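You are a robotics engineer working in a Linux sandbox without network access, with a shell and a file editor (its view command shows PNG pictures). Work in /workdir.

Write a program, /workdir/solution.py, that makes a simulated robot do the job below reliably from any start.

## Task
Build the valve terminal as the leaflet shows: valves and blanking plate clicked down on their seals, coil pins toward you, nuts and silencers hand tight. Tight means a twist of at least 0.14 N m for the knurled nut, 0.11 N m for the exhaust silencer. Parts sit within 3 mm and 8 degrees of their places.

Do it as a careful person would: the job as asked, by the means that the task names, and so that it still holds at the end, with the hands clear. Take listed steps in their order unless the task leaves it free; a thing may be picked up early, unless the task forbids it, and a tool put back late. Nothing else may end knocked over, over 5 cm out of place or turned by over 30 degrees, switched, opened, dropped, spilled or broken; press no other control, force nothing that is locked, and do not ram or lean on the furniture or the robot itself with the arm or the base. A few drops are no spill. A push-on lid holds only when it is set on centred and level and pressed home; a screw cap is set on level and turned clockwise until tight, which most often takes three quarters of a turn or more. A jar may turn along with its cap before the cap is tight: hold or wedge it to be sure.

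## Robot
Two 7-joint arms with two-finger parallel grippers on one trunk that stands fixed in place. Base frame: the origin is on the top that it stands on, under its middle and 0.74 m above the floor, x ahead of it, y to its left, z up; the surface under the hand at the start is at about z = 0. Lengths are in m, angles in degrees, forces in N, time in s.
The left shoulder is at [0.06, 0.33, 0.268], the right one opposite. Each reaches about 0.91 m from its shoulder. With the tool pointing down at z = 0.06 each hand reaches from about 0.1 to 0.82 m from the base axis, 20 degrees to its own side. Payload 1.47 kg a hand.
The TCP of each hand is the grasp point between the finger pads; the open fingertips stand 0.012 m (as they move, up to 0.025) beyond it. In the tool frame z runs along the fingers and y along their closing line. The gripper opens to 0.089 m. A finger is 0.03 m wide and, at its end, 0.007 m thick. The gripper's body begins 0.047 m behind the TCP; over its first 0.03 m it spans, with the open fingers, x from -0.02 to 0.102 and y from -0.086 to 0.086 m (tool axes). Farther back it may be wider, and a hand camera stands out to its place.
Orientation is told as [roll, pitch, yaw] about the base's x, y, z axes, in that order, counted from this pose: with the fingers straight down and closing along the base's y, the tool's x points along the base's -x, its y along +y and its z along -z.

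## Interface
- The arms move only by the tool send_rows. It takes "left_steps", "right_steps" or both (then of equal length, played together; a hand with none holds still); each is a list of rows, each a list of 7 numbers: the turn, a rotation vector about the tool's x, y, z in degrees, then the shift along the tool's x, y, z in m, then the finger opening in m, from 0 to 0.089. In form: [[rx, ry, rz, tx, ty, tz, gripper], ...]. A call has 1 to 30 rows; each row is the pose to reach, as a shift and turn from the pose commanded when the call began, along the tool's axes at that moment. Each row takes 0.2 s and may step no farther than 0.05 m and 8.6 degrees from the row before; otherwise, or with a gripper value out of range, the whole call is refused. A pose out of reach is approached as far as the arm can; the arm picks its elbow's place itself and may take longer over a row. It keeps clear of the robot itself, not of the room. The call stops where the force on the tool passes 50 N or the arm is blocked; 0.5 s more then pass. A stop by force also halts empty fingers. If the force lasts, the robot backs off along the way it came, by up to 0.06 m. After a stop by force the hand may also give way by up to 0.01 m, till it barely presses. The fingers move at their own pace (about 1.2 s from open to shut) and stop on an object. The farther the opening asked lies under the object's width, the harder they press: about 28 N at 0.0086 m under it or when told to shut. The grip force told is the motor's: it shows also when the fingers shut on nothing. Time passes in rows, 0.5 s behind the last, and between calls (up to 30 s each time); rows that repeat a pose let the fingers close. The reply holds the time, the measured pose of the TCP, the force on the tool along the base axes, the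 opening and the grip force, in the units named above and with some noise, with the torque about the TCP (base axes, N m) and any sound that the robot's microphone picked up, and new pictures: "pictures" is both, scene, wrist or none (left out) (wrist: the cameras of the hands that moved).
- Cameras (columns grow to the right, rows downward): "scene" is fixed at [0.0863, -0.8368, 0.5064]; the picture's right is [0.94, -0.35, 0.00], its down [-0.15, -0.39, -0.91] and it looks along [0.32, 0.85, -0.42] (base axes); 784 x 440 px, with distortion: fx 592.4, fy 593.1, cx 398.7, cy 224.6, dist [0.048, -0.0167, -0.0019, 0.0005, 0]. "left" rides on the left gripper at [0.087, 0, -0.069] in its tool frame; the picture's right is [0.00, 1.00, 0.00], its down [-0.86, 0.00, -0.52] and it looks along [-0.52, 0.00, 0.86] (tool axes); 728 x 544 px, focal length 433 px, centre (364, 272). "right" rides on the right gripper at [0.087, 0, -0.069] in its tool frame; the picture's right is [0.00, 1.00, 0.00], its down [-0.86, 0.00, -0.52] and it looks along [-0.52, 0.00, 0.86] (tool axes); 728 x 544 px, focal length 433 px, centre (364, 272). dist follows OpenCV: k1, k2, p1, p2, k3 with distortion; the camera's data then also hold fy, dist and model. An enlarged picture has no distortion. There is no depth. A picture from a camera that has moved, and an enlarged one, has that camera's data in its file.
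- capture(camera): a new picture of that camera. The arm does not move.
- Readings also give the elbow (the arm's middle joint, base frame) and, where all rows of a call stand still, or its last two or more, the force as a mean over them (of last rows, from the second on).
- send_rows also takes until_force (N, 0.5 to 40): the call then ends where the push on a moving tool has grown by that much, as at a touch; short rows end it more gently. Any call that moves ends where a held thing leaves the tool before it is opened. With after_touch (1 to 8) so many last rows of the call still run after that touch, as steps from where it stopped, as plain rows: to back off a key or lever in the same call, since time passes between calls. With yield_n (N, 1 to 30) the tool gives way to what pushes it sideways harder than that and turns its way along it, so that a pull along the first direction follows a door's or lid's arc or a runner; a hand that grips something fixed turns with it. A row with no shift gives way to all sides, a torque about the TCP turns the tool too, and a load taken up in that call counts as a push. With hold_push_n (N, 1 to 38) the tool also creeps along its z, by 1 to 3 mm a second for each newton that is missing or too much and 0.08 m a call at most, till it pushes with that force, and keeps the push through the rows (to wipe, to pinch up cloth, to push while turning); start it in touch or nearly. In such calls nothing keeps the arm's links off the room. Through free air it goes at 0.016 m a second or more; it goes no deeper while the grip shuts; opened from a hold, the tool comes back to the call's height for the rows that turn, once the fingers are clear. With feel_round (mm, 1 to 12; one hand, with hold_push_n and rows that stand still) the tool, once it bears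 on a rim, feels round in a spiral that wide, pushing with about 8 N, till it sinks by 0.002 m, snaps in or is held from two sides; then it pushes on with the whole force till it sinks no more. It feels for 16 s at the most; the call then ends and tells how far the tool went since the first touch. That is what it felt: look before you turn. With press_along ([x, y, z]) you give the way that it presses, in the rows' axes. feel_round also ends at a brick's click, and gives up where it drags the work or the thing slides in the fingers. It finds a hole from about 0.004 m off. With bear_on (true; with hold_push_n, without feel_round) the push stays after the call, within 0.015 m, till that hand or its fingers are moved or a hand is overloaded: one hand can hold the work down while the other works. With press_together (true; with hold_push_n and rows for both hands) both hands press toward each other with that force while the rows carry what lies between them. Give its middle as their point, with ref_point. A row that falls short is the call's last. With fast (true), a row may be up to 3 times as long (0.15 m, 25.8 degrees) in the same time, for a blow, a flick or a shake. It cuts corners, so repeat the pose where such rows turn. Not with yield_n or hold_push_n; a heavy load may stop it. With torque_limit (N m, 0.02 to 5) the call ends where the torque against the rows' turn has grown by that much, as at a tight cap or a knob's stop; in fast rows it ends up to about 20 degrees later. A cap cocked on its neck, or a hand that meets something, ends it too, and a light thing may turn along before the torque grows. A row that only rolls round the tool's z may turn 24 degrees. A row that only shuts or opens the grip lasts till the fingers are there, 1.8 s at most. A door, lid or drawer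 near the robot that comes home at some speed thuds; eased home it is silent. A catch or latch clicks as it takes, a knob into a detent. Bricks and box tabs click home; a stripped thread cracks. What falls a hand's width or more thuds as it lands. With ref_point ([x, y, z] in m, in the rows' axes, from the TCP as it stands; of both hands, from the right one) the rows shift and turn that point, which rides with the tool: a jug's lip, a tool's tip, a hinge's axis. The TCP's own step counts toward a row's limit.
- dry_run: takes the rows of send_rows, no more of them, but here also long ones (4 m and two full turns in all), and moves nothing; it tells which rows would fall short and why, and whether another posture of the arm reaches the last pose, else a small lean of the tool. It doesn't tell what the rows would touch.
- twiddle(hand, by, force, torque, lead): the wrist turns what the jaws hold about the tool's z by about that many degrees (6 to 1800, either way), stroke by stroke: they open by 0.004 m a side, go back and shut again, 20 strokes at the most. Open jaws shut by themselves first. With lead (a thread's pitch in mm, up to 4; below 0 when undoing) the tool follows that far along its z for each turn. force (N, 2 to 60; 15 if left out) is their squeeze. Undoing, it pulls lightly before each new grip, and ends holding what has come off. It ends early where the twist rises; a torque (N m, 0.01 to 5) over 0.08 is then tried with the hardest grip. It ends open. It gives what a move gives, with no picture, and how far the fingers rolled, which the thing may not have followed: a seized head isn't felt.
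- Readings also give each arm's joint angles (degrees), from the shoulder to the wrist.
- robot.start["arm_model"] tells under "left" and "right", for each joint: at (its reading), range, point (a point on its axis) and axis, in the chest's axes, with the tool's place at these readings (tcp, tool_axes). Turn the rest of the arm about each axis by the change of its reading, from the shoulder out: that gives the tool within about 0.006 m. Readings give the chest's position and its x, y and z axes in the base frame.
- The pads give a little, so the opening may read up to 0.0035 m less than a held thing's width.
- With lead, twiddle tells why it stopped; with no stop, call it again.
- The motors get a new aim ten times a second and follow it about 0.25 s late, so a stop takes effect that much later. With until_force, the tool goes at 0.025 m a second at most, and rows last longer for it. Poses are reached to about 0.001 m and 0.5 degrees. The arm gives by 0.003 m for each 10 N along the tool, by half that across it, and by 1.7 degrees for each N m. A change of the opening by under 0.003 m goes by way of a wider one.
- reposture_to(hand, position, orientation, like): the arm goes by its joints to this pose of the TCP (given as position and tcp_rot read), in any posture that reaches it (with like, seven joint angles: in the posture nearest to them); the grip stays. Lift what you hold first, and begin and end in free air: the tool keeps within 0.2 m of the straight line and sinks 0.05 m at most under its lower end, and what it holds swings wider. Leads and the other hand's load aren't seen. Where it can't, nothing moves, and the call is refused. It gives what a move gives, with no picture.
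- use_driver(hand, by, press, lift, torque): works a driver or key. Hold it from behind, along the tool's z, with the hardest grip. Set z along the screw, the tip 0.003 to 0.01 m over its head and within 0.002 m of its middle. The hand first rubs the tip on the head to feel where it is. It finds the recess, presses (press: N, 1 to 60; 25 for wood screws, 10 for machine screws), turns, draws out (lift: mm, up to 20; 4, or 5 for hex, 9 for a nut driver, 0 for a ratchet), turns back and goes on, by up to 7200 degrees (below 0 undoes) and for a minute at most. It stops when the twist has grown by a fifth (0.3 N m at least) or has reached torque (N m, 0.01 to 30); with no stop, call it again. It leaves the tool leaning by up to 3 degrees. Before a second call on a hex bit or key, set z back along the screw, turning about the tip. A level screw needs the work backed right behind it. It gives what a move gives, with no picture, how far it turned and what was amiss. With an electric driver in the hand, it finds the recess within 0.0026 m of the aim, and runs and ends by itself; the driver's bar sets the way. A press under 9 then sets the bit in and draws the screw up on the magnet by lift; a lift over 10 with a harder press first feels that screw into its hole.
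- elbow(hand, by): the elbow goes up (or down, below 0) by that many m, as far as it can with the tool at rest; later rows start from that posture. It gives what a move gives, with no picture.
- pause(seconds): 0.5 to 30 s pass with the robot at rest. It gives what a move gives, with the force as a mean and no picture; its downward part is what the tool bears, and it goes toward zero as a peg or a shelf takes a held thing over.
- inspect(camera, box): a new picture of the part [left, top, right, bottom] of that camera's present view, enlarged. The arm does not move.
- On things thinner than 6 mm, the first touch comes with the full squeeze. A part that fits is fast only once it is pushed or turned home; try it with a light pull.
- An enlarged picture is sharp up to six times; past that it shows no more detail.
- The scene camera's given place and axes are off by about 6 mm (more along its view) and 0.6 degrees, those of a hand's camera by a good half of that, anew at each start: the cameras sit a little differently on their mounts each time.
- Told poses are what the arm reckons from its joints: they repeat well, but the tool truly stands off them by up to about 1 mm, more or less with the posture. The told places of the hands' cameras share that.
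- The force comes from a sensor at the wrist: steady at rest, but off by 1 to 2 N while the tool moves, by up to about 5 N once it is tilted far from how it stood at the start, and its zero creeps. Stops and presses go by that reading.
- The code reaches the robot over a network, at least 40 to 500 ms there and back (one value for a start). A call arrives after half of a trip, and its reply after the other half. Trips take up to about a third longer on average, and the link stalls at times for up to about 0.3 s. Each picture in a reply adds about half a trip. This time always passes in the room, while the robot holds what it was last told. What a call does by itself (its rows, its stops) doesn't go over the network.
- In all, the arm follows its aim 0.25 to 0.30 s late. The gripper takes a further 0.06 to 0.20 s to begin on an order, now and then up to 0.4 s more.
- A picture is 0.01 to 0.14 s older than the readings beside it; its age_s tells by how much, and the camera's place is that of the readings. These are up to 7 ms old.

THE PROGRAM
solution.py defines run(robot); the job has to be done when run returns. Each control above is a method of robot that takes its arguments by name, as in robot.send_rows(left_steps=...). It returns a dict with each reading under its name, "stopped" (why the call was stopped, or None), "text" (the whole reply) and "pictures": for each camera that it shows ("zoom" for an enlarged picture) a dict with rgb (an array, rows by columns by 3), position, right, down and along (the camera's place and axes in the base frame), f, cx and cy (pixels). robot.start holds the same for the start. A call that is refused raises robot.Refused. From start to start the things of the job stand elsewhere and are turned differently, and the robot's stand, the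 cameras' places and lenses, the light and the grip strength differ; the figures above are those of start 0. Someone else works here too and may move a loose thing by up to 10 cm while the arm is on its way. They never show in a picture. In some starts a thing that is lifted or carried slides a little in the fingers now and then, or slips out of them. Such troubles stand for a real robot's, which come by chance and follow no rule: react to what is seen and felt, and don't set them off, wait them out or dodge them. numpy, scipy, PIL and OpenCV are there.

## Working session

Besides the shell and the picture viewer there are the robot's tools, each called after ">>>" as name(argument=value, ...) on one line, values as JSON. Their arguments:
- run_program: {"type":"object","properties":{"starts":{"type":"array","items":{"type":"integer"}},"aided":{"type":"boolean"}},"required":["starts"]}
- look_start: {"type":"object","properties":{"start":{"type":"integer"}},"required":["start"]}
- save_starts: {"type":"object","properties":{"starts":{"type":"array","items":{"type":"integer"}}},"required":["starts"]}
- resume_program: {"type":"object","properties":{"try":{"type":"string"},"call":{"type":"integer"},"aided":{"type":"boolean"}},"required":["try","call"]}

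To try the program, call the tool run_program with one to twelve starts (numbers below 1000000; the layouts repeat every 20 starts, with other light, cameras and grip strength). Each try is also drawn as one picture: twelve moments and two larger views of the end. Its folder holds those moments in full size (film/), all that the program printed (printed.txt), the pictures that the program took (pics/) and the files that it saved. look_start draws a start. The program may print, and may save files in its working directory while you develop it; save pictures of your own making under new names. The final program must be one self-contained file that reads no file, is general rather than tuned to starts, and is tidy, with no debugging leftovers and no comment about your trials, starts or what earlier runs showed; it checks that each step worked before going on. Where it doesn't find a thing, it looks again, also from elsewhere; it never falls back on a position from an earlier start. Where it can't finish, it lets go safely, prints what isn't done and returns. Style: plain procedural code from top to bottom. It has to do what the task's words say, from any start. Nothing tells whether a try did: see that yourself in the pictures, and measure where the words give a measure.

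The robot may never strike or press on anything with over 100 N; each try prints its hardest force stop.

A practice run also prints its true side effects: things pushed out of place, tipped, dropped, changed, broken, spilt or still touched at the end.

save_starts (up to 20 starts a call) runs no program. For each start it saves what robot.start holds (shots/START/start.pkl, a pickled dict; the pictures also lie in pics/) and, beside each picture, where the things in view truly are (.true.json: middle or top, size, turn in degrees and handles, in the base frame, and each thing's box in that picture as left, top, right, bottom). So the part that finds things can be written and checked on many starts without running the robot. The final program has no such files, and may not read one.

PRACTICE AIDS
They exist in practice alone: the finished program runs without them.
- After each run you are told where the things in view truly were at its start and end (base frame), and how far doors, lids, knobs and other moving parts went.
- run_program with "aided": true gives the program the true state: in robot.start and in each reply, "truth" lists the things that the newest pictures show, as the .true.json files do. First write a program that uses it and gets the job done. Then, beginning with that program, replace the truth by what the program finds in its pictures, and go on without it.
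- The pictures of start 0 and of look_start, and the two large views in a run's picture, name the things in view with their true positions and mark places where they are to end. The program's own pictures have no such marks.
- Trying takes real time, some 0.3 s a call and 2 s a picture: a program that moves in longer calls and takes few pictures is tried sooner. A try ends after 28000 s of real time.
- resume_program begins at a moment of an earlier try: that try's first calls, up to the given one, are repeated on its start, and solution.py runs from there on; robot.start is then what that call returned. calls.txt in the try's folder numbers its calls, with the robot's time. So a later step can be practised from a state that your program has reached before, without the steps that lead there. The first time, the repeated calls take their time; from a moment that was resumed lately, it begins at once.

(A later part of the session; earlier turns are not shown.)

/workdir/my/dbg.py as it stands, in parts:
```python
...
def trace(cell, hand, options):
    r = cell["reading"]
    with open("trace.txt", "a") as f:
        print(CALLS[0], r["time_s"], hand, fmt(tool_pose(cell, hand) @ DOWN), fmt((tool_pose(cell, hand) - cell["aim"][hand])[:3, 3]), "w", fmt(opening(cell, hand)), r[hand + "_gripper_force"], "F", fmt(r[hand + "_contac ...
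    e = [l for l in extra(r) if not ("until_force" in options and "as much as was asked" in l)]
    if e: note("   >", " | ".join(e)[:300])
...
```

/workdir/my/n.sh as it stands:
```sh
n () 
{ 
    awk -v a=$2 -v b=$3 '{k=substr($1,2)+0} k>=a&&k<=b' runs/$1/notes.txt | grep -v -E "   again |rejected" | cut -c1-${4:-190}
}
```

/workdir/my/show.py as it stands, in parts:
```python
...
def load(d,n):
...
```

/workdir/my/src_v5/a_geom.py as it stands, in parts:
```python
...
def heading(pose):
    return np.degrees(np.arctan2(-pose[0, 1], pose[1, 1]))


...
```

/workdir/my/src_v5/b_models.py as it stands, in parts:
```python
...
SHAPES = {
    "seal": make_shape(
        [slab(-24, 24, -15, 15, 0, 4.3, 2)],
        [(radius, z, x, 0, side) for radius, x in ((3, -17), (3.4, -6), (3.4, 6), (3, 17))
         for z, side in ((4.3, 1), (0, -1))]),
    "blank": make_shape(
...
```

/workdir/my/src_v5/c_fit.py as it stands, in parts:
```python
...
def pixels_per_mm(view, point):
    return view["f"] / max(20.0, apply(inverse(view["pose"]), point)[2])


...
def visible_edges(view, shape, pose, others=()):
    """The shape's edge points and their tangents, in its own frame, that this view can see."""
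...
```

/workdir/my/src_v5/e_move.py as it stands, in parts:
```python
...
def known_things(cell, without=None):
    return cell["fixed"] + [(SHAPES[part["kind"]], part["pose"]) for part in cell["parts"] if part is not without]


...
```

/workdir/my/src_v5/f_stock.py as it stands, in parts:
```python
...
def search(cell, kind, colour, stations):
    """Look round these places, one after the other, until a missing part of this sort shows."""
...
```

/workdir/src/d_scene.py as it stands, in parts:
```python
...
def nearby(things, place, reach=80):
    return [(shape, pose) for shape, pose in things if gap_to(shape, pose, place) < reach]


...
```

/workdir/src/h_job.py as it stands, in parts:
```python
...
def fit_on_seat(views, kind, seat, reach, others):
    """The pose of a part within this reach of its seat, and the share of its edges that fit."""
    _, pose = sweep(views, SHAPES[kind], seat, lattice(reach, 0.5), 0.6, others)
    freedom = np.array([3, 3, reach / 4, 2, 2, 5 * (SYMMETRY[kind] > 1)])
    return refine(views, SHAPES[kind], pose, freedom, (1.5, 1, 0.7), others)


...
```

>>> run_program(starts=[66,60,62,64,65,67,69,72])

```text
start 66: the program ran to its end; ended at 1636 s after 726 calls; force stops 0; side effects: none; picture: runs/028_start66/film.png
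truly, at the start (base frame, m): seal plate middle [0.28, 0.138, 0.012], turned -87.0 degrees; solenoid coil middle [0.345, -0.176, 0.014], turned 172.0 degrees; seal plate middle [0.283, 0.076, 0.012], turned -87.0 degrees; solenoid coil middle [0.352, -0.293, 0.014], turned -68.0 degrees; seal plate middle [0.287, 0.015, 0.012], turned -87.0 degrees; seal plate middle [0.29, -0.047, 0.012], turned -87.0 degrees; solenoid coil middle [0.275, -0.237, 0.014], turned 103.0 degrees; seal plate middle [0.294, -0.109, 0.012], turned -87.0 degrees; solenoid coil middle [0.474, -0.123, 0.014], turned 39.0 degrees; switching valve middle [0.381, 0.146, 0.033], turned -44.0 degrees; knurled nut middle [0.357, 0.09, 0.006], turned 178.0 degrees; switching valve middle [0.235, 0.26, 0.033], turned 6.0 degrees; knurled nut middle [0.509, -0.253, 0.006], turned -96.0 degrees; blanking plate middle [0.562, 0.197, 0.009], turned -26.0 degrees; switching valve middle [0.455, 0.148, 0.033], turned -144.0 degrees; knurled nut middle [0.496, -0.048, 0.006], turned 36.0 degrees
truly, at the end (base frame, m): solenoid coil middle [0.396, -0.045, 0.078], turned -90.0 degrees; solenoid coil middle [0.397, -0.152, 0.078], turned -98.0 degrees; seal plate middle [0.39, -0.008, 0.032], turned -90.0 degrees; solenoid coil middle [0.396, -0.116, 0.078], turned -92.0 degrees; solenoid coil middle [0.396, -0.007, 0.078], turned -93.0 degrees; switching valve middle [0.39, -0.008, 0.068], turned -92.0 degrees; knurled nut middle [0.399, -0.044, 0.097], turned -101.0 degrees; switching valve middle [0.39, -0.044, 0.068], turned -92.0 degrees; knurled nut middle [0.4, -0.116, 0.097], turned -93.0 degrees; blanking plate middle [0.39, -0.08, 0.044], turned -90.0 degrees; switching valve middle [0.39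, -0.116, 0.068], turned -92.0 degrees; knurled nut middle [0.399, -0.008, 0.097], turned 20.0 degrees; switching valve middle [0.39, -0.152, 0.068], turned -92.0 degrees; knurled nut middle [0.399, -0.152, 0.097], turned -169.0 degrees; exhaust silencer middle [0.39, 0.042, 0.046], turned 93.0 degrees; exhaust silencer middle [0.39, -0.202, 0.046], turned -172.0 degrees
The terminal is built.

start 60: the program ran to its end; ended at 1493 s after 770 calls; force stops 0; side effects: none; picture: runs/028_start60/film.png
truly, at the start (base frame, m): seal plate middle [0.22, 0.094, 0.012], turned -90.0 degrees; solenoid coil middle [0.407, -0.164, 0.014], turned -32.0 degrees; seal plate middle [0.22, 0.032, 0.012], turned -90.0 degrees; solenoid coil middle [0.284, -0.281, 0.014], turned 153.0 degrees; seal plate middle [0.22, -0.03, 0.012], turned -90.0 degrees; seal plate middle [0.22, -0.092, 0.012], turned -90.0 degrees; solenoid coil middle [0.099, -0.237, 0.014], turned 2.0 degrees; seal plate middle [0.22, -0.154, 0.012], turned -90.0 degrees; solenoid coil middle [0.356, -0.233, 0.014], turned 1.0 degrees; switching valve middle [0.407, 0.185, 0.033], turned 59.0 degrees; knurled nut middle [0.137, -0.051, 0.006], turned -52.0 degrees; switching valve middle [0.21, 0.366, 0.033], turned -127.0 degrees; knurled nut middle [0.13, -0.163, 0.006], turned -179.0 degrees; blanking plate middle [0.323, 0.176, 0.009], turned 35.0 degrees; switching valve middle [0.489, 0.241, 0.033], turned -108.0 degrees; knurled nut middle [0.456, 0.106, 0.006], turned 89.0 degrees
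truly, at the end (base frame, m): seal plate middle [0.34, -0.101, 0.032], turned -90.0 degrees; solenoid coil middle [0.346, 0.042, 0.078], turned -92.0 degrees; solenoid coil middle [0.347, -0.066, 0.078], turned -92.0 degrees; solenoid coil middle [0.346, -0.102, 0.078], turned -92.0 degrees; solenoid coil middle [0.346, 0.005, 0.078], turned -90.0 degrees; switching valve middle [0.34, 0.042, 0.068], turned -92.0 degrees; knurled nut middle [0.349, 0.006, 0.097], turned -19.0 degrees; switching valve middle [0.34, 0.006, 0.068], turned -92.0 degrees; knurled nut middle [0.349, -0.066, 0.097], turned -164.0 degrees; blanking plate middle [0.34, -0.03, 0.044], turned -90.0 degrees; switching valve middle [0.34, -0.066, 0.068], turned -92.0 degrees; knurled nut middle [0.349, 0.042, 0.097], turned 72.0 degrees; switching valve middle [0.34, -0.102, 0.068], turned -92.0 degrees; knurled nut middle [0.349, -0.102, 0.097], turned -166.0 degrees; exhaust silencer middle [0.34, 0.092, 0.046], turned 53.0 degrees; exhaust silencer middle [0.34, -0.152, 0.046], turned -74.0 degrees
The terminal is built.

start 62: the program ran to its end; ended at 1684 s after 857 calls; force stops 0; side effects: none; picture: runs/028_start62/film.png
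truly, at the start (base frame, m): seal plate middle [0.286, 0.198, 0.012], turned -94.0 degrees; solenoid coil middle [0.216, -0.232, 0.014], turned -42.0 degrees; seal plate middle [0.282, 0.136, 0.012], turned -94.0 degrees; seal plate middle [0.277, 0.074, 0.012], turned -94.0 degrees; seal plate middle [0.273, 0.012, 0.012], turned -94.0 degrees; solenoid coil middle [0.462, -0.024, 0.014], turned -139.0 degrees; seal plate middle [0.268, -0.05, 0.012], turned -94.0 degrees; solenoid coil middle [0.489, -0.309, 0.014], turned 126.0 degrees; switching valve middle [0.199, 0.185, 0.033], turned -122.0 degrees; knurled nut middle [0.185, 0.353, 0.006], turned -143.0 degrees; switching valve middle [0.24, 0.4, 0.033], turned 3.0 degrees; knurled nut middle [0.296, 0.367, 0.006], turned 27.0 degrees; blanking plate middle [0.44, 0.289, 0.009], turned -38.0 degrees; switching valve middle [0.438, 0.476, 0.033], turned -23.0 degrees; knurled nut middle [0.187, 0.058, 0.006], turned -45.0 degrees; switching valve middle [0.366, 0.4, 0.033], turned 106.0 degrees
truly, at the end (base frame, m): seal plate middle [0.39, -0.002, 0.032], turned -89.0 degrees; solenoid coil middle [0.396, 0.034, 0.078], turned -91.0 degrees; seal plate middle [0.39, 0.142, 0.032], turned -90.0 degrees; solenoid coil middle [0.396, 0.106, 0.078], turned -92.0 degrees; seal plate middle [0.39, 0.106, 0.032], turned -90.0 degrees; seal plate middle [0.39, 0.07, 0.032], turned -90.0 degrees; solenoid coil middle [0.397, 0.141, 0.078], turned -91.0 degrees; seal plate middle [0.39, 0.034, 0.032], turned -90.0 degrees; solenoid coil middle [0.396, -0.002, 0.078], turned -95.0 degrees; switching valve middle [0.39, 0.142, 0.068], turned -92.0 degrees; knurled nut middle [0.399, -0.002, 0.097], turned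 118.0 degrees; switching valve middle [0.39, 0.106, 0.068], turned -92.0 degrees; knurled nut middle [0.399, 0.034, 0.097], turned -44.0 degrees; blanking plate middle [0.39, 0.07, 0.044], turned -90.0 degrees; switching valve middle [0.39, 0.034, 0.068], turned -92.0 degrees; knurled nut middle [0.399, 0.106, 0.097], turned -28.0 degrees
The terminal is built.

start 64: the program ran to its end; ended at 1446 s after 662 calls; force stops 0; side effects: none; picture: runs/028_start64/film.png
truly, at the start (base frame, m): seal plate middle [0.274, 0.134, 0.012], turned -89.0 degrees; solenoid coil middle [0.462, -0.056, 0.014], turned -59.0 degrees; seal plate middle [0.275, 0.072, 0.012], turned -89.0 degrees; solenoid coil middle [0.17, -0.302, 0.014], turned -51.0 degrees; seal plate middle [0.276, 0.01, 0.012], turned -89.0 degrees; seal plate middle [0.277, -0.052, 0.012], turned -89.0 degrees; solenoid coil middle [0.152, 0.01, 0.014], turned 40.0 degrees; seal plate middle [0.277, -0.114, 0.012], turned -89.0 degrees; solenoid coil middle [0.561, -0.243, 0.014], turned -49.0 degrees; switching valve middle [0.41, 0.258, 0.033], turned -98.0 degrees; knurled nut middle [0.447, 0.194, 0.006], turned -166.0 degrees; switching valve middle [0.37, 0.36, 0.033], turned -14.0 degrees; knurled nut middle [0.329, 0.135, 0.006], turned -38.0 degrees; blanking plate middle [0.487, 0.065, 0.009], turned -71.0 degrees; switching valve middle [0.284, 0.386, 0.033], turned 175.0 degrees; knurled nut middle [0.463, -0.127, 0.006], turned -141.0 degrees
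truly, at the end (base frame, m): solenoid coil middle [0.396, 0.092, 0.078], turned -93.0 degrees; seal plate middle [0.39, 0.092, 0.032], turned -90.0 degrees; solenoid coil middle [0.396, -0.052, 0.078], turned -91.0 degrees; seal plate middle [0.39, 0.056, 0.032], turned -90.0 degrees; seal plate middle [0.39, 0.02, 0.032], turned -91.0 degrees; solenoid coil middle [0.396, 0.056, 0.078], turned -89.0 degrees; solenoid coil middle [0.396, -0.016, 0.078], turned -92.0 degrees; switching valve middle [0.39, 0.092, 0.068], turned -92.0 degrees; knurled nut middle [0.399, 0.056, 0.097], turned 165.0 degrees; switching valve middle [0.39, 0.056, 0.068], turned -92.0 degrees; knurled nut middle [0.399, 0.092, 0.097], turned 16.0 degrees; blanking plate middle [0.39, 0.02, 0.044], turned -90.0 degrees; switching valve middle [0.39, -0.016, 0.068], turned -92.0 degrees; knurled nut middle [0.399, -0.016, 0.097], turned -109.0 degrees; switching valve middle [0.39, -0.052, 0.068], turned -91.0 degrees; knurled nut middle [0.399, -0.052, 0.097], turned 142.0 degrees
The terminal is built.

start 65: the program ran to its end; ended at 1409 s after 701 calls; force stops 0; side effects: none; picture: runs/028_start65/film.png
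truly, at the start (base frame, m): seal plate middle [0.22, 0.194, 0.012], turned -90.0 degrees; solenoid coil middle [0.278, 0.125, 0.014], turned -170.0 degrees; seal plate middle [0.22, 0.132, 0.012], turned -90.0 degrees; solenoid coil middle [0.34, -0.17, 0.014], turned 77.0 degrees; seal plate middle [0.22, 0.07, 0.012], turned -90.0 degrees; seal plate middle [0.22, 0.008, 0.012], turned -90.0 degrees; solenoid coil middle [0.413, 0.109, 0.014], turned 177.0 degrees; seal plate middle [0.22, -0.054, 0.012], turned -90.0 degrees; solenoid coil middle [0.299, -0.279, 0.014], turned 41.0 degrees; switching valve middle [0.313, 0.448, 0.033], turned -77.0 degrees; knurled nut middle [0.434, 0.219, 0.006], turned 42.0 degrees; switching valve middle [0.132, 0.13, 0.033], turned 59.0 degrees; knurled nut middle [0.413, 0.018, 0.006], turned 75.0 degrees; blanking plate middle [0.558, 0.333, 0.009], turned 122.0 degrees; switching valve middle [0.28, 0.188, 0.033], turned -14.0 degrees; knurled nut middle [0.415, 0.287, 0.006], turned -106.0 degrees
truly, at the end (base frame, m): solenoid coil middle [0.346, 0.142, 0.078], turned -91.0 degrees; seal plate middle [0.34, 0.142, 0.032], turned -91.0 degrees; solenoid coil middle [0.345, 0.034, 0.078], turned -91.0 degrees; solenoid coil middle [0.346, 0.107, 0.078], turned -93.0 degrees; solenoid coil middle [0.346, -0.002, 0.078], turned -94.0 degrees; switching valve middle [0.34, 0.142, 0.068], turned -92.0 degrees; knurled nut middle [0.349, 0.142, 0.097], turned 24.0 degrees; switching valve middle [0.34, 0.106, 0.068], turned -92.0 degrees; knurled nut middle [0.349, 0.106, 0.097], turned 108.0 degrees; blanking plate middle [0.34, 0.07, 0.044], turned 90.0 degrees; switching valve middle [0.34, 0.034, 0.068], turned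 -92.0 degrees; knurled nut middle [0.349, -0.002, 0.097], turned -164.0 degrees; switching valve middle [0.34, -0.002, 0.068], turned -92.0 degrees; knurled nut middle [0.349, 0.034, 0.097], turned -154.0 degrees; exhaust silencer middle [0.34, 0.192, 0.046], turned -105.0 degrees; exhaust silencer middle [0.34, -0.052, 0.046], turned -58.0 degrees
The terminal is built.

start 67: the program ran to its end; ended at 1582 s after 799 calls; force stops 0; side effects: none; picture: runs/028_start67/film.png
truly, at the start (base frame, m): seal plate middle [0.27, 0.094, 0.012], turned -90.0 degrees; solenoid coil middle [0.319, -0.214, 0.014], turned 4.0 degrees; seal plate middle [0.27, 0.032, 0.012], turned -90.0 degrees; solenoid coil middle [0.33, -0.017, 0.014], turned -82.0 degrees; seal plate middle [0.27, -0.03, 0.012], turned -90.0 degrees; seal plate middle [0.27, -0.092, 0.012], turned -90.0 degrees; solenoid coil middle [0.152, -0.049, 0.014], turned 88.0 degrees; seal plate middle [0.27, -0.154, 0.012], turned -90.0 degrees; solenoid coil middle [0.479, -0.078, 0.014], turned 93.0 degrees; switching valve middle [0.444, 0.232, 0.033], turned 16.0 degrees; knurled nut middle [0.477, 0.117, 0.006], turned 49.0 degrees; switching valve middle [0.475, 0.019, 0.033], turned 147.0 degrees; knurled nut middle [0.268, 0.177, 0.006], turned -8.0 degrees; blanking plate middle [0.132, 0.219, 0.009], turned 89.0 degrees; switching valve middle [0.202, 0.025, 0.033], turned -48.0 degrees; knurled nut middle [0.185, -0.216, 0.006], turned 105.0 degrees
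truly, at the end (base frame, m): seal plate middle [0.39, 0.042, 0.032], turned -90.0 degrees; solenoid coil middle [0.396, -0.066, 0.078], turned -92.0 degrees; seal plate middle [0.39, -0.102, 0.032], turned -90.0 degrees; solenoid coil middle [0.395, 0.042, 0.078], turned -93.0 degrees; solenoid coil middle [0.396, -0.102, 0.078], turned -88.0 degrees; solenoid coil middle [0.396, 0.006, 0.078], turned -91.0 degrees; switching valve middle [0.39, 0.042, 0.068], turned -92.0 degrees; knurled nut middle [0.398, 0.042, 0.097], turned 18.0 degrees; switching valve middle [0.39, 0.006, 0.068], turned -91.0 degrees; knurled nut middle [0.398, -0.066, 0.097], turned -59.0 degrees; blanking plate middle [0.39, -0.03, 0.044], turned 89.0 degrees; switching valve middle [0.39, -0.066, 0.068], turned -92.0 degrees; knurled nut middle [0.399, -0.102, 0.097], turned 144.0 degrees; switching valve middle [0.39, -0.102, 0.068], turned -92.0 degrees; knurled nut middle [0.4, 0.006, 0.097], turned 43.0 degrees; exhaust silencer middle [0.39, -0.152, 0.046], turned 26.0 degrees
The terminal is built.

start 69: the program ran to its end; ended at 1456 s after 710 calls; force stops 0; side effects: none; picture: runs/028_start69/film.png
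truly, at the start (base frame, m): seal plate middle [0.242, 0.249, 0.012], turned -80.0 degrees; solenoid coil middle [0.545, -0.161, 0.014], turned 72.0 degrees; seal plate middle [0.252, 0.188, 0.012], turned -80.0 degrees; solenoid coil middle [0.282, -0.132, 0.014], turned -35.0 degrees; seal plate middle [0.263, 0.127, 0.012], turned -80.0 degrees; seal plate middle [0.273, 0.066, 0.012], turned -80.0 degrees; solenoid coil middle [0.399, -0.149, 0.014], turned -62.0 degrees; seal plate middle [0.284, 0.005, 0.012], turned -80.0 degrees; solenoid coil middle [0.46, -0.252, 0.014], turned -40.0 degrees; switching valve middle [0.468, 0.38, 0.033], turned -167.0 degrees; knurled nut middle [0.434, -0.063, 0.006], turned 78.0 degrees; switching valve middle [0.179, 0.386, 0.033], turned -1.0 degrees; knurled nut middle [0.479, 0.033, 0.006], turned 66.0 degrees; blanking plate middle [0.473, 0.462, 0.009], turned -98.0 degrees; switching valve middle [0.531, 0.376, 0.033], turned -149.0 degrees; knurled nut middle [0.473, -0.058, 0.006], turned -142.0 degrees
truly, at the end (base frame, m): seal plate middle [0.39, 0.048, 0.032], turned -90.0 degrees; solenoid coil middle [0.397, 0.085, 0.078], turned -93.0 degrees; seal plate middle [0.39, 0.192, 0.032], turned -90.0 degrees; solenoid coil middle [0.396, 0.156, 0.078], turned -93.0 degrees; seal plate middle [0.39, 0.156, 0.032], turned -90.0 degrees; solenoid coil middle [0.396, 0.192, 0.078], turned -91.0 degrees; seal plate middle [0.39, 0.084, 0.032], turned -90.0 degrees; solenoid coil middle [0.396, 0.047, 0.078], turned -92.0 degrees; switching valve middle [0.39, 0.192, 0.068], turned -92.0 degrees; knurled nut middle [0.399, 0.156, 0.097], turned 82.0 degrees; switching valve middle [0.39, 0.156, 0.068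], turned -92.0 degrees; knurled nut middle [0.399, 0.192, 0.097], turned 75.0 degrees; blanking plate middle [0.39, 0.12, 0.044], turned -90.0 degrees; switching valve middle [0.39, 0.084, 0.068], turned -92.0 degrees; knurled nut middle [0.399, 0.084, 0.097], turned -147.0 degrees; switching valve middle [0.39, 0.048, 0.068], turned -92.0 degrees
The terminal is built.

start 72: the program ran to its end; ended at 1402 s after 666 calls; force stops 0; side effects: none; picture: runs/028_start72/film.png
truly, at the start (base frame, m): seal plate middle [0.26, 0.351, 0.012], turned -90.0 degrees; solenoid coil middle [0.326, -0.059, 0.014], turned 102.0 degrees; seal plate middle [0.26, 0.289, 0.012], turned -90.0 degrees; solenoid coil middle [0.342, 0.036, 0.014], turned -130.0 degrees; seal plate middle [0.261, 0.227, 0.012], turned -90.0 degrees; seal plate middle [0.261, 0.165, 0.012], turned -90.0 degrees; solenoid coil middle [0.328, 0.203, 0.014], turned 2.0 degrees; seal plate middle [0.262, 0.103, 0.012], turned -90.0 degrees; solenoid coil middle [0.135, 0.032, 0.014], turned 27.0 degrees; switching valve middle [0.139, 0.562, 0.033], turned 53.0 degrees; knurled nut middle [0.48, 0.256, 0.006], turned 180.0 degrees; switching valve middle [0.342, 0.496, 0.033], turned -106.0 degrees; knurled nut middle [0.467, 0.44, 0.006], turned 73.0 degrees; blanking plate middle [0.301, 0.566, 0.009], turned 168.0 degrees; switching valve middle [0.169, 0.4, 0.033], turned -53.0 degrees; knurled nut middle [0.473, 0.308, 0.006], turned 34.0 degrees
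truly, at the end (base frame, m): seal plate middle [0.39, 0.148, 0.032], turned -89.0 degrees; solenoid coil middle [0.396, 0.184, 0.078], turned -93.0 degrees; seal plate middle [0.39, 0.292, 0.032], turned -90.0 degrees; solenoid coil middle [0.396, 0.256, 0.078], turned -95.0 degrees; seal plate middle [0.39, 0.256, 0.032], turned -90.0 degrees; seal plate middle [0.39, 0.22, 0.032], turned -90.0 degrees; solenoid coil middle [0.397, 0.291, 0.078], turned -92.0 degrees; solenoid coil middle [0.396, 0.147, 0.078], turned -92.0 degrees; switching valve middle [0.39, 0.292, 0.068], turned -92.0 degrees; knurled nut middle [0.399, 0.255, 0.097], turned -161.0 degrees; switching valve middle [0.39, 0.256, 0.068], turned -92.0 degrees; knurled nut middle [0.399, 0.148, 0.097], turned 14.0 degrees; blanking plate middle [0.39, 0.22, 0.044], turned 90.0 degrees; switching valve middle [0.39, 0.184, 0.068], turned -92.0 degrees; knurled nut middle [0.4, 0.292, 0.097], turned 59.0 degrees; switching valve middle [0.39, 0.148, 0.068], turned -92.0 degrees
The terminal is built.
```

```bash
cd /workdir; python3 my/sum.py $(cd runs; ls -d 028_*); cat > my/t18.py <<'E'
import sys,re
for d in sys.argv[1:]:
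    L=open(d+'/notes.txt').read().split('\n');k=None;o={}
    for l in L:
        w=l.split()
        if '=====' in l: k=int(w[2])
        if 'LAST' in l: k=None
        if k and 10<=k<=13:
            if ' plan ' in l: o.setdefault(k,{})['p']='w%s s%s'%(w[w.index('w')+1],w[-1])
            if ' off ' in l: o[k]['off']=w[-1][:-1]
            if ' sits ' in l: o[k]['sits']=w[-1][:-1]
    print(d[5:],' | '.join(' '.join(v.values()) for v in o.values()))
E
python3 my/t18.py runs/028_* runs/027_*
```

```text
runs/028_start60
  #169 7:valve t278 | P D
  #225 9:valve t370 | P D
  #323 13:coil t530 | P D
  #427 15:nut t726 | D nohold ex.62/.63 D
  #516 16:nut t913 | P dry*2 P D
runs/028_start62
  #295 12:coil t490 | dry*2 P D
  #540 17:nut t1013 | P nohold ex.00/.33 P nohold ex.00/.00 ex.00/.04 ex.00/.00 ex.04/.06 ex.00/.00 ex.00/.02 ex.45/.33 P D
runs/028_start64
  #215 9:valve t384 | P D
  #306 13:coil t554 | P D
runs/028_start65
  #220 9:valve t364 | P D
  #588 18:silencer t1162 | P D
runs/028_start66
  #158 7:valve t309 | P D
  #265 11:coil t511 | R aside ex.68 D
  #332 13:coil t650 | D nohold ex.73 D
runs/028_start67
  #33 0:seal t48 | D SLIP#42 ex.57/.75 P D
  #168 5:blank t301 | P D
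  #363 13:coil t612 | D SLIP#374 ex.55 P*2 SLIP#416 ex.68 D
  #569 16:nut t1053 | dry*3 P D
runs/028_start69
  #167 7:valve t288 | P D
  #509 17:nut t969 | P D
  #642 19:silencer t1280 | P D
runs/028_start72
  #198 8:valve t334 | P D
028_start60 w28 s0 -0.46 -0.12 | w28 s23 0.09 2.4 | w28 s0 -0.21 -0.39 | w28 s23 -0.33 -0.05
028_start62 w28 s0 -0.14 -0.14 | w36 s0 -0.56 0.53 | w28 s0 -0.09 0.16 | w28 s23 -0.09 -3.4
028_start64 w28 s0 -0.25 0.40 | w28 s23 -0.02 2.3 | w36 s0 0.29 0.19 | w28 s23 -0.23 -0.03
028_start65 w36 s0 -0.11 -0.68 | w36 s0 -0.24 -0.02 | w28 s0 0.09 0.11 | w28 s23 0.42 -2.2
028_start66 w28 s0 -0.14 -0.07 | w28 s23 0.02 0.89 | w28 s0 -0.42 -0.01 | w28 s23 -0.19 0.37
028_start67 w28 s0 0.25 -0.04 | w28 s23 0.14 0.69 | w28 s0 -0.85 -0.34 | w28 s23 0.08 0.51
028_start69 w28 s0 0.28 0.59 | w28 s23 -0.56 -0.56 | w28 s0 -0.02 -0.78 | w28 s23 0.14 0.09
028_start72 w36 s0 -0.37 -0.92 | w28 s23 0.14 -2.5 | w28 s0 -0.19 -1.2 | w36 s0 -0.24 1.1
027_start36 w36 s0 -0.39 -0.05 | w28 s23 0.18 -2.7 | w28 s0 -0.35 0.15 | w28 s23 -0.07 0.54
027_start39 w28 s0 0.53 0.26 | w28 s23 -0.42 -0.21 | w28 s0 0.11 -0.04 | w28 s23 0.06 0.83
027_start51 w28 s0 -0.06 0.39 | w28 s23 -0.66 1.0 | w28 s0 0.30 0.96 | w28 s23 0.17 1.7
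027_start55 w28 s0 0.57 -0.40 | w28 s23 -0.07 -0.36 | w28 s0 0.25 -0.40 | w28 s23 0.07 -1.2
027_start61 w28 s0 0.14 -0.32 | w28 s23 0.68 0.01 | w28 s0 0.02 0.37 | w28 s23 0.22 -2.6
027_start66 w28 s0 -0.50 -0.14 | w28 s23 -0.33 -0.38 | w28 s0 -0.43 0.08 | w28 s23 -0.06 0.28
027_start74 w28 s0 0.08 -2.2 | w28 s23 0.33 -0.14 | w28 s0 -0.25 -0.50 | w28 s23 -0.08 0.99
027_start78 w28 s0 0.03 0.99 | w28 s23 -0.22 1.4 | w28 s0 0.35 0.28 | w28 s23 0.05 0.51
```

```bash
cd /workdir; grep -E "=====" runs/028_start66/notes.txt | tail -3; . my/n.sh; a=$(grep "===== 17" runs/028_start66/notes.txt | cut -d' ' -f1 | tr -d '#'); b=$(grep "===== 18" runs/028_start66/notes.txt | cut -d' ' -f1 | tr -d '#'); n 028_start66 $a $b | grep -v -E "held|marks"; awk -v a=$a -v b=$b '$1>=a+12&&$1<=b' runs/028_start66/trace.txt | grep -v " {} " | sed 's/J \[[^]]*\]//; s/; the commanded pose.*//' | cut -c1-130; grep -E "===== 1[45]" runs/027_start39/notes.txt
```

```text
#567 ===== 17 nut grey t 1244.7 real 2521
#625 ===== 18 silencer brown t 1391.5 real 2740
#667 ===== 19 silencer brown t 1496.9 real 2865
#567 sits 0.70 1.0 [0.50 -0.04 0.11] [-0.71 -0.22 -0.00] 
#567 ===== 17 nut grey t 1244.7 real 2521
#568 plan right direct 0.24 w 18.6 <192.3 -77.5 0.0 y-0> <192.3 -77.5 26.7 y-20> <398.7 -151.1 118.0 y-47> <398.7 -151.1 91.3 y-27> 0
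#570 close look True True [1.1 0.40 0.00] 0.00 
#577 off [-0.75 1.6 30.7] [-0.07 -0.07 -0.00]
#579 off [-1.1 1.7 15.1] [-0.09 -0.08 -0.00]
#581 off [-0.24 -0.18 15.1] [-0.11 -0.09 0.03]
#582 lowered [0.34 -0.38 8.3] [0.10 1.2 -0.50]
#583 first 7.3 [-2.5 0.60 4.7]
#619    > stopped in row 5 (right hand): the torque grew by the amount asked; the commanded pose is now the measured one
#621 twiddle 11 11.7 [fingers rolled: 2.0 strokes: 2 stopped: the twist at the wrist rose to the torque asked for] 28.5 <400.2 -153.8 120.5 y-55> <400.6 -153.7 120.7 y-64>
#625 sits 0.75 1.0 [-0.16 -0.61 0.10] [-0.52 -0.01 -0.00] 
#625 ===== 18 silencer brown t 1391.5 real 2740
582 1272.2 right <400.4 -153.4 126.2 y-47> [0.06 0.57 8.5] w 17.9 22.1 F [0.10 1.2 -0.50]  {'until_force': 3.5} ["stopped in row 7
583 1278.5 right <400.4 -154.2 125.2 y97> [0.13 -0.08 -1.0] w 17.9 22.0 F [-2.5 0.60 4.7]  {'hold_push_n': 3, 'torque_limit': 0.07
584 1282.5 right <399.8 -154.3 118.5 y-63> [-0.44 -0.49 -2.0] w 23.8 0.0 F [-0.20 0.60 -0.60]  {'fast': True} []
586 1287.4 right <400.0 -154.4 118.0 y117> [-0.24 -0.59 -1.9] w 18.7 11.6 F [-0.30 1.4 -0.90]  {'fast': True, 'torque_limit': 0.07
587 1290.7 right <400.3 -154.8 118.6 y-63> [0.06 -0.99 -1.9] w 23.0 0.2 F [-0.70 0.40 -0.50]  {'fast': True} []
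589 1295.2 right <399.8 -154.3 118.0 y117> [-0.44 -0.49 -1.9] w 18.7 12.7 F [-1.7 3.0 -0.40]  {'fast': True, 'torque_limit': 0.07}
590 1298.6 right <400.2 -154.5 118.3 y-63> [-0.04 -0.69 -2.2] w 23.0 0.1 F [-0.80 0.40 -1.0]  {'fast': True} []
592 1302.9 right <399.9 -154.1 118.1 y117> [-0.34 -0.29 -1.8] w 18.7 12.6 F [-0.70 1.5 -0.70]  {'fast': True, 'torque_limit': 0.07
593 1306.2 right <399.9 -153.9 118.7 y-62> [-0.34 -0.09 -1.8] w 23.0 0.1 F [-0.50 0.80 -1.1]  {'fast': True} []
595 1310.7 right <399.6 -154.1 117.9 y117> [-0.64 -0.29 -2.0] w 18.7 12.9 F [-0.80 1.9 -0.70]  {'fast': True, 'torque_limit': 0.07
596 1314.0 right <400.0 -154.3 118.9 y-63> [-0.24 -0.49 -1.6] w 23.0 0.1 F [-0.40 0.50 -1.1]  {'fast': True} []
598 1318.9 right <400.2 -153.6 118.0 y117> [-0.04 0.21 -1.9] w 18.7 12.5 F [-1.9 3.4 -0.80]  {'fast': True, 'torque_limit': 0.07} 
599 1322.2 right <400.0 -154.1 119.2 y-63> [-0.24 -0.29 -1.3] w 23.0 0.1 F [-0.60 0.70 -0.70]  {'fast': True} []
601 1326.5 right <399.1 -154.0 118.4 y117> [-1.1 -0.19 -1.5] w 19.1 13.5 F [-1.4 3.4 -0.30]  {'fast': True, 'torque_limit': 0.07} 
602 1329.8 right <400.6 -154.4 119.1 y-62> [0.36 -0.59 -1.4] w 23.0 0.1 F [-0.30 0.50 -0.70]  {'fast': True} []
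604 1334.4 right <399.8 -153.4 118.0 y117> [-0.44 0.41 -1.9] w 18.7 13.2 F [-2.0 3.5 -0.50]  {'fast': True, 'torque_limit': 0.07} 
605 1337.7 right <400.1 -154.5 118.4 y-63> [-0.14 -0.69 -2.1] w 23.0 0.1 F [-0.50 0.60 -0.90]  {'fast': True} []
607 1342.2 right <399.7 -153.5 118.1 y117> [-0.54 0.31 -1.8] w 18.7 12.8 F [-1.9 3.0 0.40]  {'fast': True, 'torque_limit': 0.07} [
608 1345.5 right <400.3 -154.3 118.6 y-62> [0.06 -0.49 -1.9] w 23.0 0.0 F [-0.50 0.40 -0.60]  {'fast': True} []
610 1350.0 right <400.5 -154.2 118.1 y117> [0.26 -0.39 -1.8] w 17.9 11.0 F [-0.70 0.90 0.10]  {'fast': True, 'torque_limit': 0.07}
611 1353.3 right <400.5 -154.5 118.4 y-62> [0.26 -0.69 -2.1] w 23.8 0.0 F [-0.40 0.80 -0.80]  {'fast': True} []
613 1358.0 right <399.6 -153.4 118.2 y117> [-0.64 0.41 -1.7] w 17.9 10.4 F [-2.2 3.6 -0.10]  {'fast': True, 'torque_limit': 0.07} 
614 1361.3 right <400.4 -154.6 118.7 y-62> [0.16 -0.79 -1.8] w 23.8 0.1 F [0.10 0.60 -0.70]  {'fast': True} []
616 1365.9 right <400.5 -154.2 118.4 y117> [0.26 -0.39 -1.5] w 18.7 12.1 F [0.90 0.60 -0.60]  {'fast': True, 'torque_limit': 0.07}
617 1369.3 right <400.4 -154.5 118.6 y-63> [0.16 -0.69 -1.9] w 23.0 0.0 F [-0.20 0.60 -0.60]  {'fast': True} []
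619 1373.2 right <399.8 -153.6 118.2 y-129> [-0.44 0.21 -1.7] w 18.3 11.7 F [-0.50 1.5 -0.80]  {'fast': True, 'torque_limit': 0.07
620 1375.2 right <399.7 -154.5 120.3 y-55> [-0.54 -0.69 -0.19] w 24.2 0.0 F [0.00 0.60 -0.80]  {'fast': True} []
#428 ===== 14 nut grey t 748.2 real 1107
#491 ===== 15 nut grey t 891.9 real 1336
```

```bash
cd /workdir; cat > my/t19.py <<'E'
__name__='x'
exec(open('/workdir/my/show.py').read())
# coil yaw over time
for d in sys.argv[1:]:
    d='runs/'+d;N=sorted(int(os.path.basename(f)[1:-4]) for f in glob.glob(f'{d}/v*.pkl'))
    n0=pickle.load(open(d+'/cp13.pkl','rb'))[2];print(d,[pickle.load(open(d+'/cp%d.pkl'%k,'rb'))[2] for k in range(14,20)])
    rows={}
    for n in [n for n in N if n>n0]:
        v=load(d,n);c=v['cell']
        for p in c['parts']:
            if p['kind']=='coil' and p['mounted'] and pixels_per_mm(v,p['pose'][:3,3])>2:
                P,s=fit_on_seat([v],'coil',p['pose'],2,nearby(known_things(c,p),p['pose'][:3,3]))
                if s>.6 and len(visible_edges(v,SHAPES['coil'],P)[0])>100: rows.setdefault(round(p['pose'][1,3]),[]).append('%d:%.0f'%(n,heading(P)))
    for k in sorted(rows)[::-1]:print(k,*rows[k])
E
python3 my/t19.py 028_start66 027_start39 027_start36 028_start72
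```

```text
runs/028_start66 [375, 449, 508, 567, 625, 667]
-7 375:0 384:-0 391:1 393:1 449:-2 459:-3 461:-3 463:-3 465:-3 467:-3 519:-4 521:-3 667:-3 715:-4 717:-2
-43 364:1 366:1 368:1 370:1 375:1 384:2 449:2 459:2 461:2 463:2 465:2 467:2 508:-0 519:0 521:0 567:-0 577:-1 579:-1 581:-1 667:-0 715:-0 717:-0 721:0
-115 364:-0 366:-1 368:-0 370:-1 375:-0 449:-0 508:-0 519:0 521:1 567:-2 577:-2 579:-2 581:-2 625:-2 679:-3 681:-3 683:-2 685:-2 687:-3 713:-2 717:-2 721:-2
-151 519:1 521:1 577:1 579:1 581:1 625:-7 679:-5 681:-5 683:-5 685:-5 687:-5 713:-5
runs/027_start39 [428, 491, 631, 714, 803, 844]
-9 421:0 428:1 444:1 446:1 448:0 450:0 491:-7 541:-6 543:-6 545:-6 588:-6 590:-7 660:-4 662:-2 666:-2 844:-6 884:-6
-45 421:-0 423:-1 428:-0 444:0 446:0 448:0 450:-0 541:-0 543:-0 545:-0 547:-0 588:-2 590:-2 631:-2 660:-2 662:-3 664:-3 666:-2 668:-2 714:-3 746:-4 748:-3 750:-4 752:-4 754:-4 806:-3 813:-2 815:-2 817:-3 819:-2 821:-2 882:-3 884:-3 888:-2
-117 421:0 423:0 428:0 444:0 446:1 448:1 450:1 541:1 543:1 545:1 547:1 631:1 660:1 662:1 664:1 666:1 668:1 714:-1 746:-2 748:-1 750:-1 752:-1 754:-1 803:-1 806:-1 809:-1 813:-1 854:-2 856:0 880:-1 888:-1
-153 446:-0 448:0 450:1 527:1 543:1 545:-0 547:1 660:2 662:3 664:2 668:2 746:2 748:2 750:2 752:2 754:2 803:0 806:-0 809:1 854:-2 856:-2 880:-0
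runs/027_start36 [341, 410, 474, 538, 623, 670]
-8 341:0 357:1 359:1 410:-1 420:-1 422:-2 424:-2 426:-2 428:-2 474:-1 484:-2 486:-2 488:-2 490:-2 492:-2 636:-0 638:-1 644:-0 646:-1 670:-1 707:-2 709:-1 715:-1
-44 334:-1 336:-2 341:-2 357:-2 359:-1 420:-2 422:-2 424:-2 426:-2 428:-2 474:-4 484:-3 486:-3 488:-3 490:-3 492:-3 538:-5 574:-4 576:-4 578:-4 580:-4 582:-4 636:-3 638:-3 644:-3 646:-3 670:-4 707:-5 709:-4 713:-4
-116 334:0 336:0 341:0 357:1 359:1 420:1 422:2 424:2 426:2 428:2 484:1 486:1 488:1 490:1 492:1 538:-2 574:-2 576:-2 578:-2 580:-2 582:-2 680:-2 682:-2 705:-2 707:-2 709:-1 713:-1
-152 357:-0 359:-0 420:2 422:2 424:1 426:2 428:1 484:2 486:2 488:2 490:2 574:1 576:1 578:1 580:0 582:0 623:-1 680:-2 682:-3 705:-1 709:-1
runs/028_start72 [336, 410, 468, 523, 583, 618]
291 352:-0 354:-0 410:-2 413:-2 420:-2 422:-2 480:-3 482:-3 618:-1
255 410:-3 413:-2 420:-2 422:-1 468:-4 480:-5 482:-5 523:-1 659:-5 665:-5
183 410:-1 420:-0 422:-0 468:-1 480:-1 482:-1 523:-4 535:-3 537:-3 628:-3 630:-3 659:-4 663:-4 665:-4
147 480:2 482:2 535:-1 537:0 583:-2 628:-1 630:-1 653:-2 663:-2 665:-1
```

```bash
cd /workdir; cat > my/t20.py <<'E'
import sys,re,numpy as np
for d in sys.argv[1:]:
    S=[(int(l.split()[0][1:]),int(l.split()[2])) for l in open(d+'/notes.txt') if '=====' in l];o={}
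    for l in open(d+'/trace.txt'):
        if "'fast': True, 'torque_limit'" in l:
            w=l.split();k=max(s for n,s in S if n<int(w[0]))
            F=[float(x) for x in re.search(r'F \[(.*?)\]',l).group(1).split()]
            if k<18:o.setdefault(k,[]).append((float(w[5]),np.hypot(*F[:2]),F[2]))
    print(d[5:],' | '.join('z%.1f F%.1f Fz%.1f'%(min(x[0] for x in v),np.mean([x[1] for x in v]),max(x[2] for x in v)) for v in o.values()))
E
python3 my/t20.py runs/028_* runs/027_*; . my/n.sh; n 028_start62 540 720 190 | grep -v -E "held|marks| off "
```

```text
028_start60 z118.4 F1.1 Fz0.5 | z118.7 F0.9 Fz0.9 | z118.8 F1.6 Fz1.0 | z118.9 F1.5 Fz2.2
028_start62 z118.7 F0.7 Fz0.4 | z118.8 F0.5 Fz0.2 | z118.7 F0.7 Fz0.2 | z119.2 F1.1 Fz0.3
028_start64 z119.0 F1.1 Fz0.8 | z118.8 F1.1 Fz0.8 | z118.5 F0.9 Fz0.7 | z118.8 F1.8 Fz1.1
028_start65 z118.8 F0.6 Fz1.0 | z118.5 F0.4 Fz0.0 | z118.6 F0.7 Fz0.1 | z118.2 F0.7 Fz0.0
028_start66 z118.7 F0.6 Fz1.2 | z119.0 F0.9 Fz0.4 | z118.0 F1.2 Fz-0.2 | z117.9 F2.6 Fz0.4
028_start67 z119.0 F1.4 Fz1.0 | z118.4 F1.8 Fz1.1 | z117.6 F1.0 Fz0.6 | z117.9 F1.2 Fz-0.5
028_start69 z118.9 F0.6 Fz0.9 | z118.7 F0.7 Fz0.5 | z118.9 F1.0 Fz0.3 | z118.7 F0.7 Fz0.6
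028_start72 z117.9 F0.8 Fz0.1 | z118.0 F0.5 Fz-0.6 | z119.0 F1.2 Fz0.6 | z117.8 F2.0 Fz0.1
027_start36 z118.3 F1.0 Fz0.8 | z118.8 F0.6 Fz0.6 | z119.1 F0.5 Fz0.4 | z118.5 F1.4 Fz0.2
027_start39 z117.7 F1.5 Fz0.9 | z119.0 F1.5 Fz1.6 | z117.6 F0.4 Fz-0.4 | z118.0 F0.8 Fz-0.1
027_start51 z117.9 F1.5 Fz-0.3 | z119.0 F0.9 Fz0.0 | z118.5 F0.6 Fz0.4 | z118.6 F0.6 Fz0.5
027_start55 z119.3 F1.4 Fz1.3 | z118.7 F0.8 Fz1.7 | z119.1 F1.4 Fz1.9 | z118.5 F2.2 Fz0.8
027_start61 z119.0 F1.0 Fz0.9 | z118.7 F0.6 Fz0.5 | z118.4 F1.0 Fz0.1 | z117.9 F0.5 Fz0.4
027_start66 z118.0 F0.9 Fz-0.1 | z118.7 F2.3 Fz2.1 | z118.2 F1.4 Fz3.2
027_start74 z118.6 F0.9 Fz0.9 | z118.7 F1.7 Fz0.9 | z118.6 F0.6 Fz0.7 | z118.8 F1.2 Fz1.1
027_start78 z119.0 F1.0 Fz3.6 | z118.9 F0.8 Fz1.7 | z118.8 F0.7 Fz1.8 | z118.7 F1.3 Fz2.1
#540 sits 0.72 1.0 [-0.43 -0.86 0.17] [1.8 0.43 0.00] 
#540 ===== 17 nut grey t 1013.8 real 2364
#541 plan left put down 28.5 w 18.6 <185.0 353.8 -0.0 y-0> <187.7 354.8 30.0 y-160 l30> <468.0 370.7 30.0 y-174 l30> <465.2 370.4 0.0 y-14> 0
#543 close look True True [0.00 0.00 0.00] 0.00 
#545 no hold 8.8
#554 found nut grey 0.69 <156.8 430.7 0.0 y-0> True
#560 examined nut [156.8 430.7 10.5] 0.00 None 
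#560 askew 0.33 <166.2 419.1 9.4 y131 l91>
#561 plan left put down 32.2 w 18.6 <159.0 427.4 9.3 y-48 l89> <174.2 415.2 29.1 y-49 l60> <395.9 473.3 31.4 y-156> <389.2 469.9 4.7 y-100 l30> 0
#563 close look True True [-1.4 2.4 0.12] 3.5 
#565 no hold 8.8
#574 found nut grey 0.70 <152.8 433.3 0.0 y-0> True
#580 examined nut [152.8 433.3 10.5] 0.00 None 
#580 askew 0.00 <145.3 425.8 0.0 y-0>
#580 suspects [[153.8 431.5 12.0] [-32.2 519.5 20.0] [295.8 537.5 28.0] [389.8 539.5 20.0]]
#587 changes [[228.3 298.4 100.0] [234.3 286.4 108.0] [220.3 312.4 92.0] [396.3 30.4 108.0] [398.3 102.4 108.0]]
#592    > right hand out of reach, approached as far as the arm can: row 6 (row 6: the arm would meet the other arm; short by 0.005 m and 11.0 degrees)
#598 examined nut [228.3 298.4 100.0] 0.00 <202.2 358.9 9.3 y-120 l90> 
#598 askew 0.04 <232.3 315.2 114.0 y-82 l128>
#601    > right hand out of reach, approached as far as the arm can: row 2 (row 2: the arm would meet the other arm; short by 0.004 m and 10.0 degrees)
#606 found nut grey 0.62 <159.1 423.5 10.3 y-0> True
#606 suspects [[147.6 437.8 4.0] [339.6 677.8 4.0] [209.6 531.8 20.0] [211.6 521.8 28.0]]
#614 examined nut [-32.2 519.5 20.0] 0.00 <-50.4 507.3 9.3 y1 l90> 
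#614 askew 0.00 <-51.1 511.5 9.0 y-0 l84>
#620 examined nut [349.6 659.8 12.0] 0.04 <363.4 640.5 9.3 y109 l90> 
#620 askew 0.06 <356.6 642.5 18.7 y109 l111>
#626 found nut grey 0.55 <152.5 434.6 0.0 y-0> True
#632 examined nut [152.5 434.6 10.5] 0.00 None 
#632 askew 0.00 <145.0 427.1 0.0 y-0>
#632 suspects [[140.3 196.4 28.0] [638.3 -169.6 4.0] [638.3 318.4 12.0]]
#639 changes [[228.3 298.4 100.0] [234.3 286.4 108.0] [222.3 310.4 92.0] [638.3 294.4 4.0]]
#644    > right hand out of reach, approached as far as the arm can: row 6 (row 6: the arm would meet the other arm; short by 0.002 m and 4.0 degrees)
#645    > right hand out of reach, approached as far as the arm can: row 1 (row 1: the arm would meet the other arm; short by 0.003 m and 7.0 degrees)
#651 examined nut [228.3 298.4 100.0] 0.00 <197.6 322.6 9.3 y96 l90> 
#651 askew 0.02 <213.1 305.7 113.0 y-51 l121>
#654    > right hand out of reach, approached as far as the arm can: row 3 (row 3: the arm would meet the other arm; short by 0.005 m and 12.0 degrees)
#661 found nut grey 0.56 <158.9 420.4 10.3 y-0> True
#661 found nut grey 0.36 <445.4 33.1 9.3 y-33 l90> True
#661 suspects [[162.3 418.3 28.0] [438.3 34.3 28.0] [446.3 20.3 12.0] [458.3 72.3 4.0]]
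#670 suspects [[626.3 322.4 20.0] [708.3 336.4 28.0] [624.3 294.4 4.0]]
#676 suspects [[234.2 538.4 28.0] [390.2 638.4 28.0] [706.2 634.4 4.0] [314.2 538.4 28.0]]
#682 found nut grey 0.60 <152.6 433.4 0.0 y-0> True
#682 suspects [[154.2 432.3 12.0] [58.2 546.3 12.0] [68.2 532.3 28.0] [336.2 638.3 28.0]]
#688 found nut grey 0.53 <158.8 414.8 10.3 y-0> True
#694 examined nut [156.8 436.8 4.0] 0.45 <153.3 432.4 0.0 y-0> 
#694 askew 0.33 <160.7 422.9 7.8 y137 l81>
#695 plan left put down 27.7 w 18.6 <153.3 432.4 0.0 y-0> <155.4 434.2 30.0 y-140 l30> <392.7 471.5 30.0 y-157 l30> <390.2 470.4 0.0 y-17> 0
#697 close look True True [-0.97 0.01 0.00] 0.00 
#707 lowered [0.09 -0.47 -0.03] [0.60 0.40 1.0]
#713 plan left direct 1.0 w 18.6 <390.2 470.4 0.0 y-17> <390.2 470.4 26.7 y-57> <399.3 -1.6 118.0 y-119> <399.3 -1.6 91.3 y-79> 0
#715 close look True True [1.0 0.21 0.00] 0.00 
```

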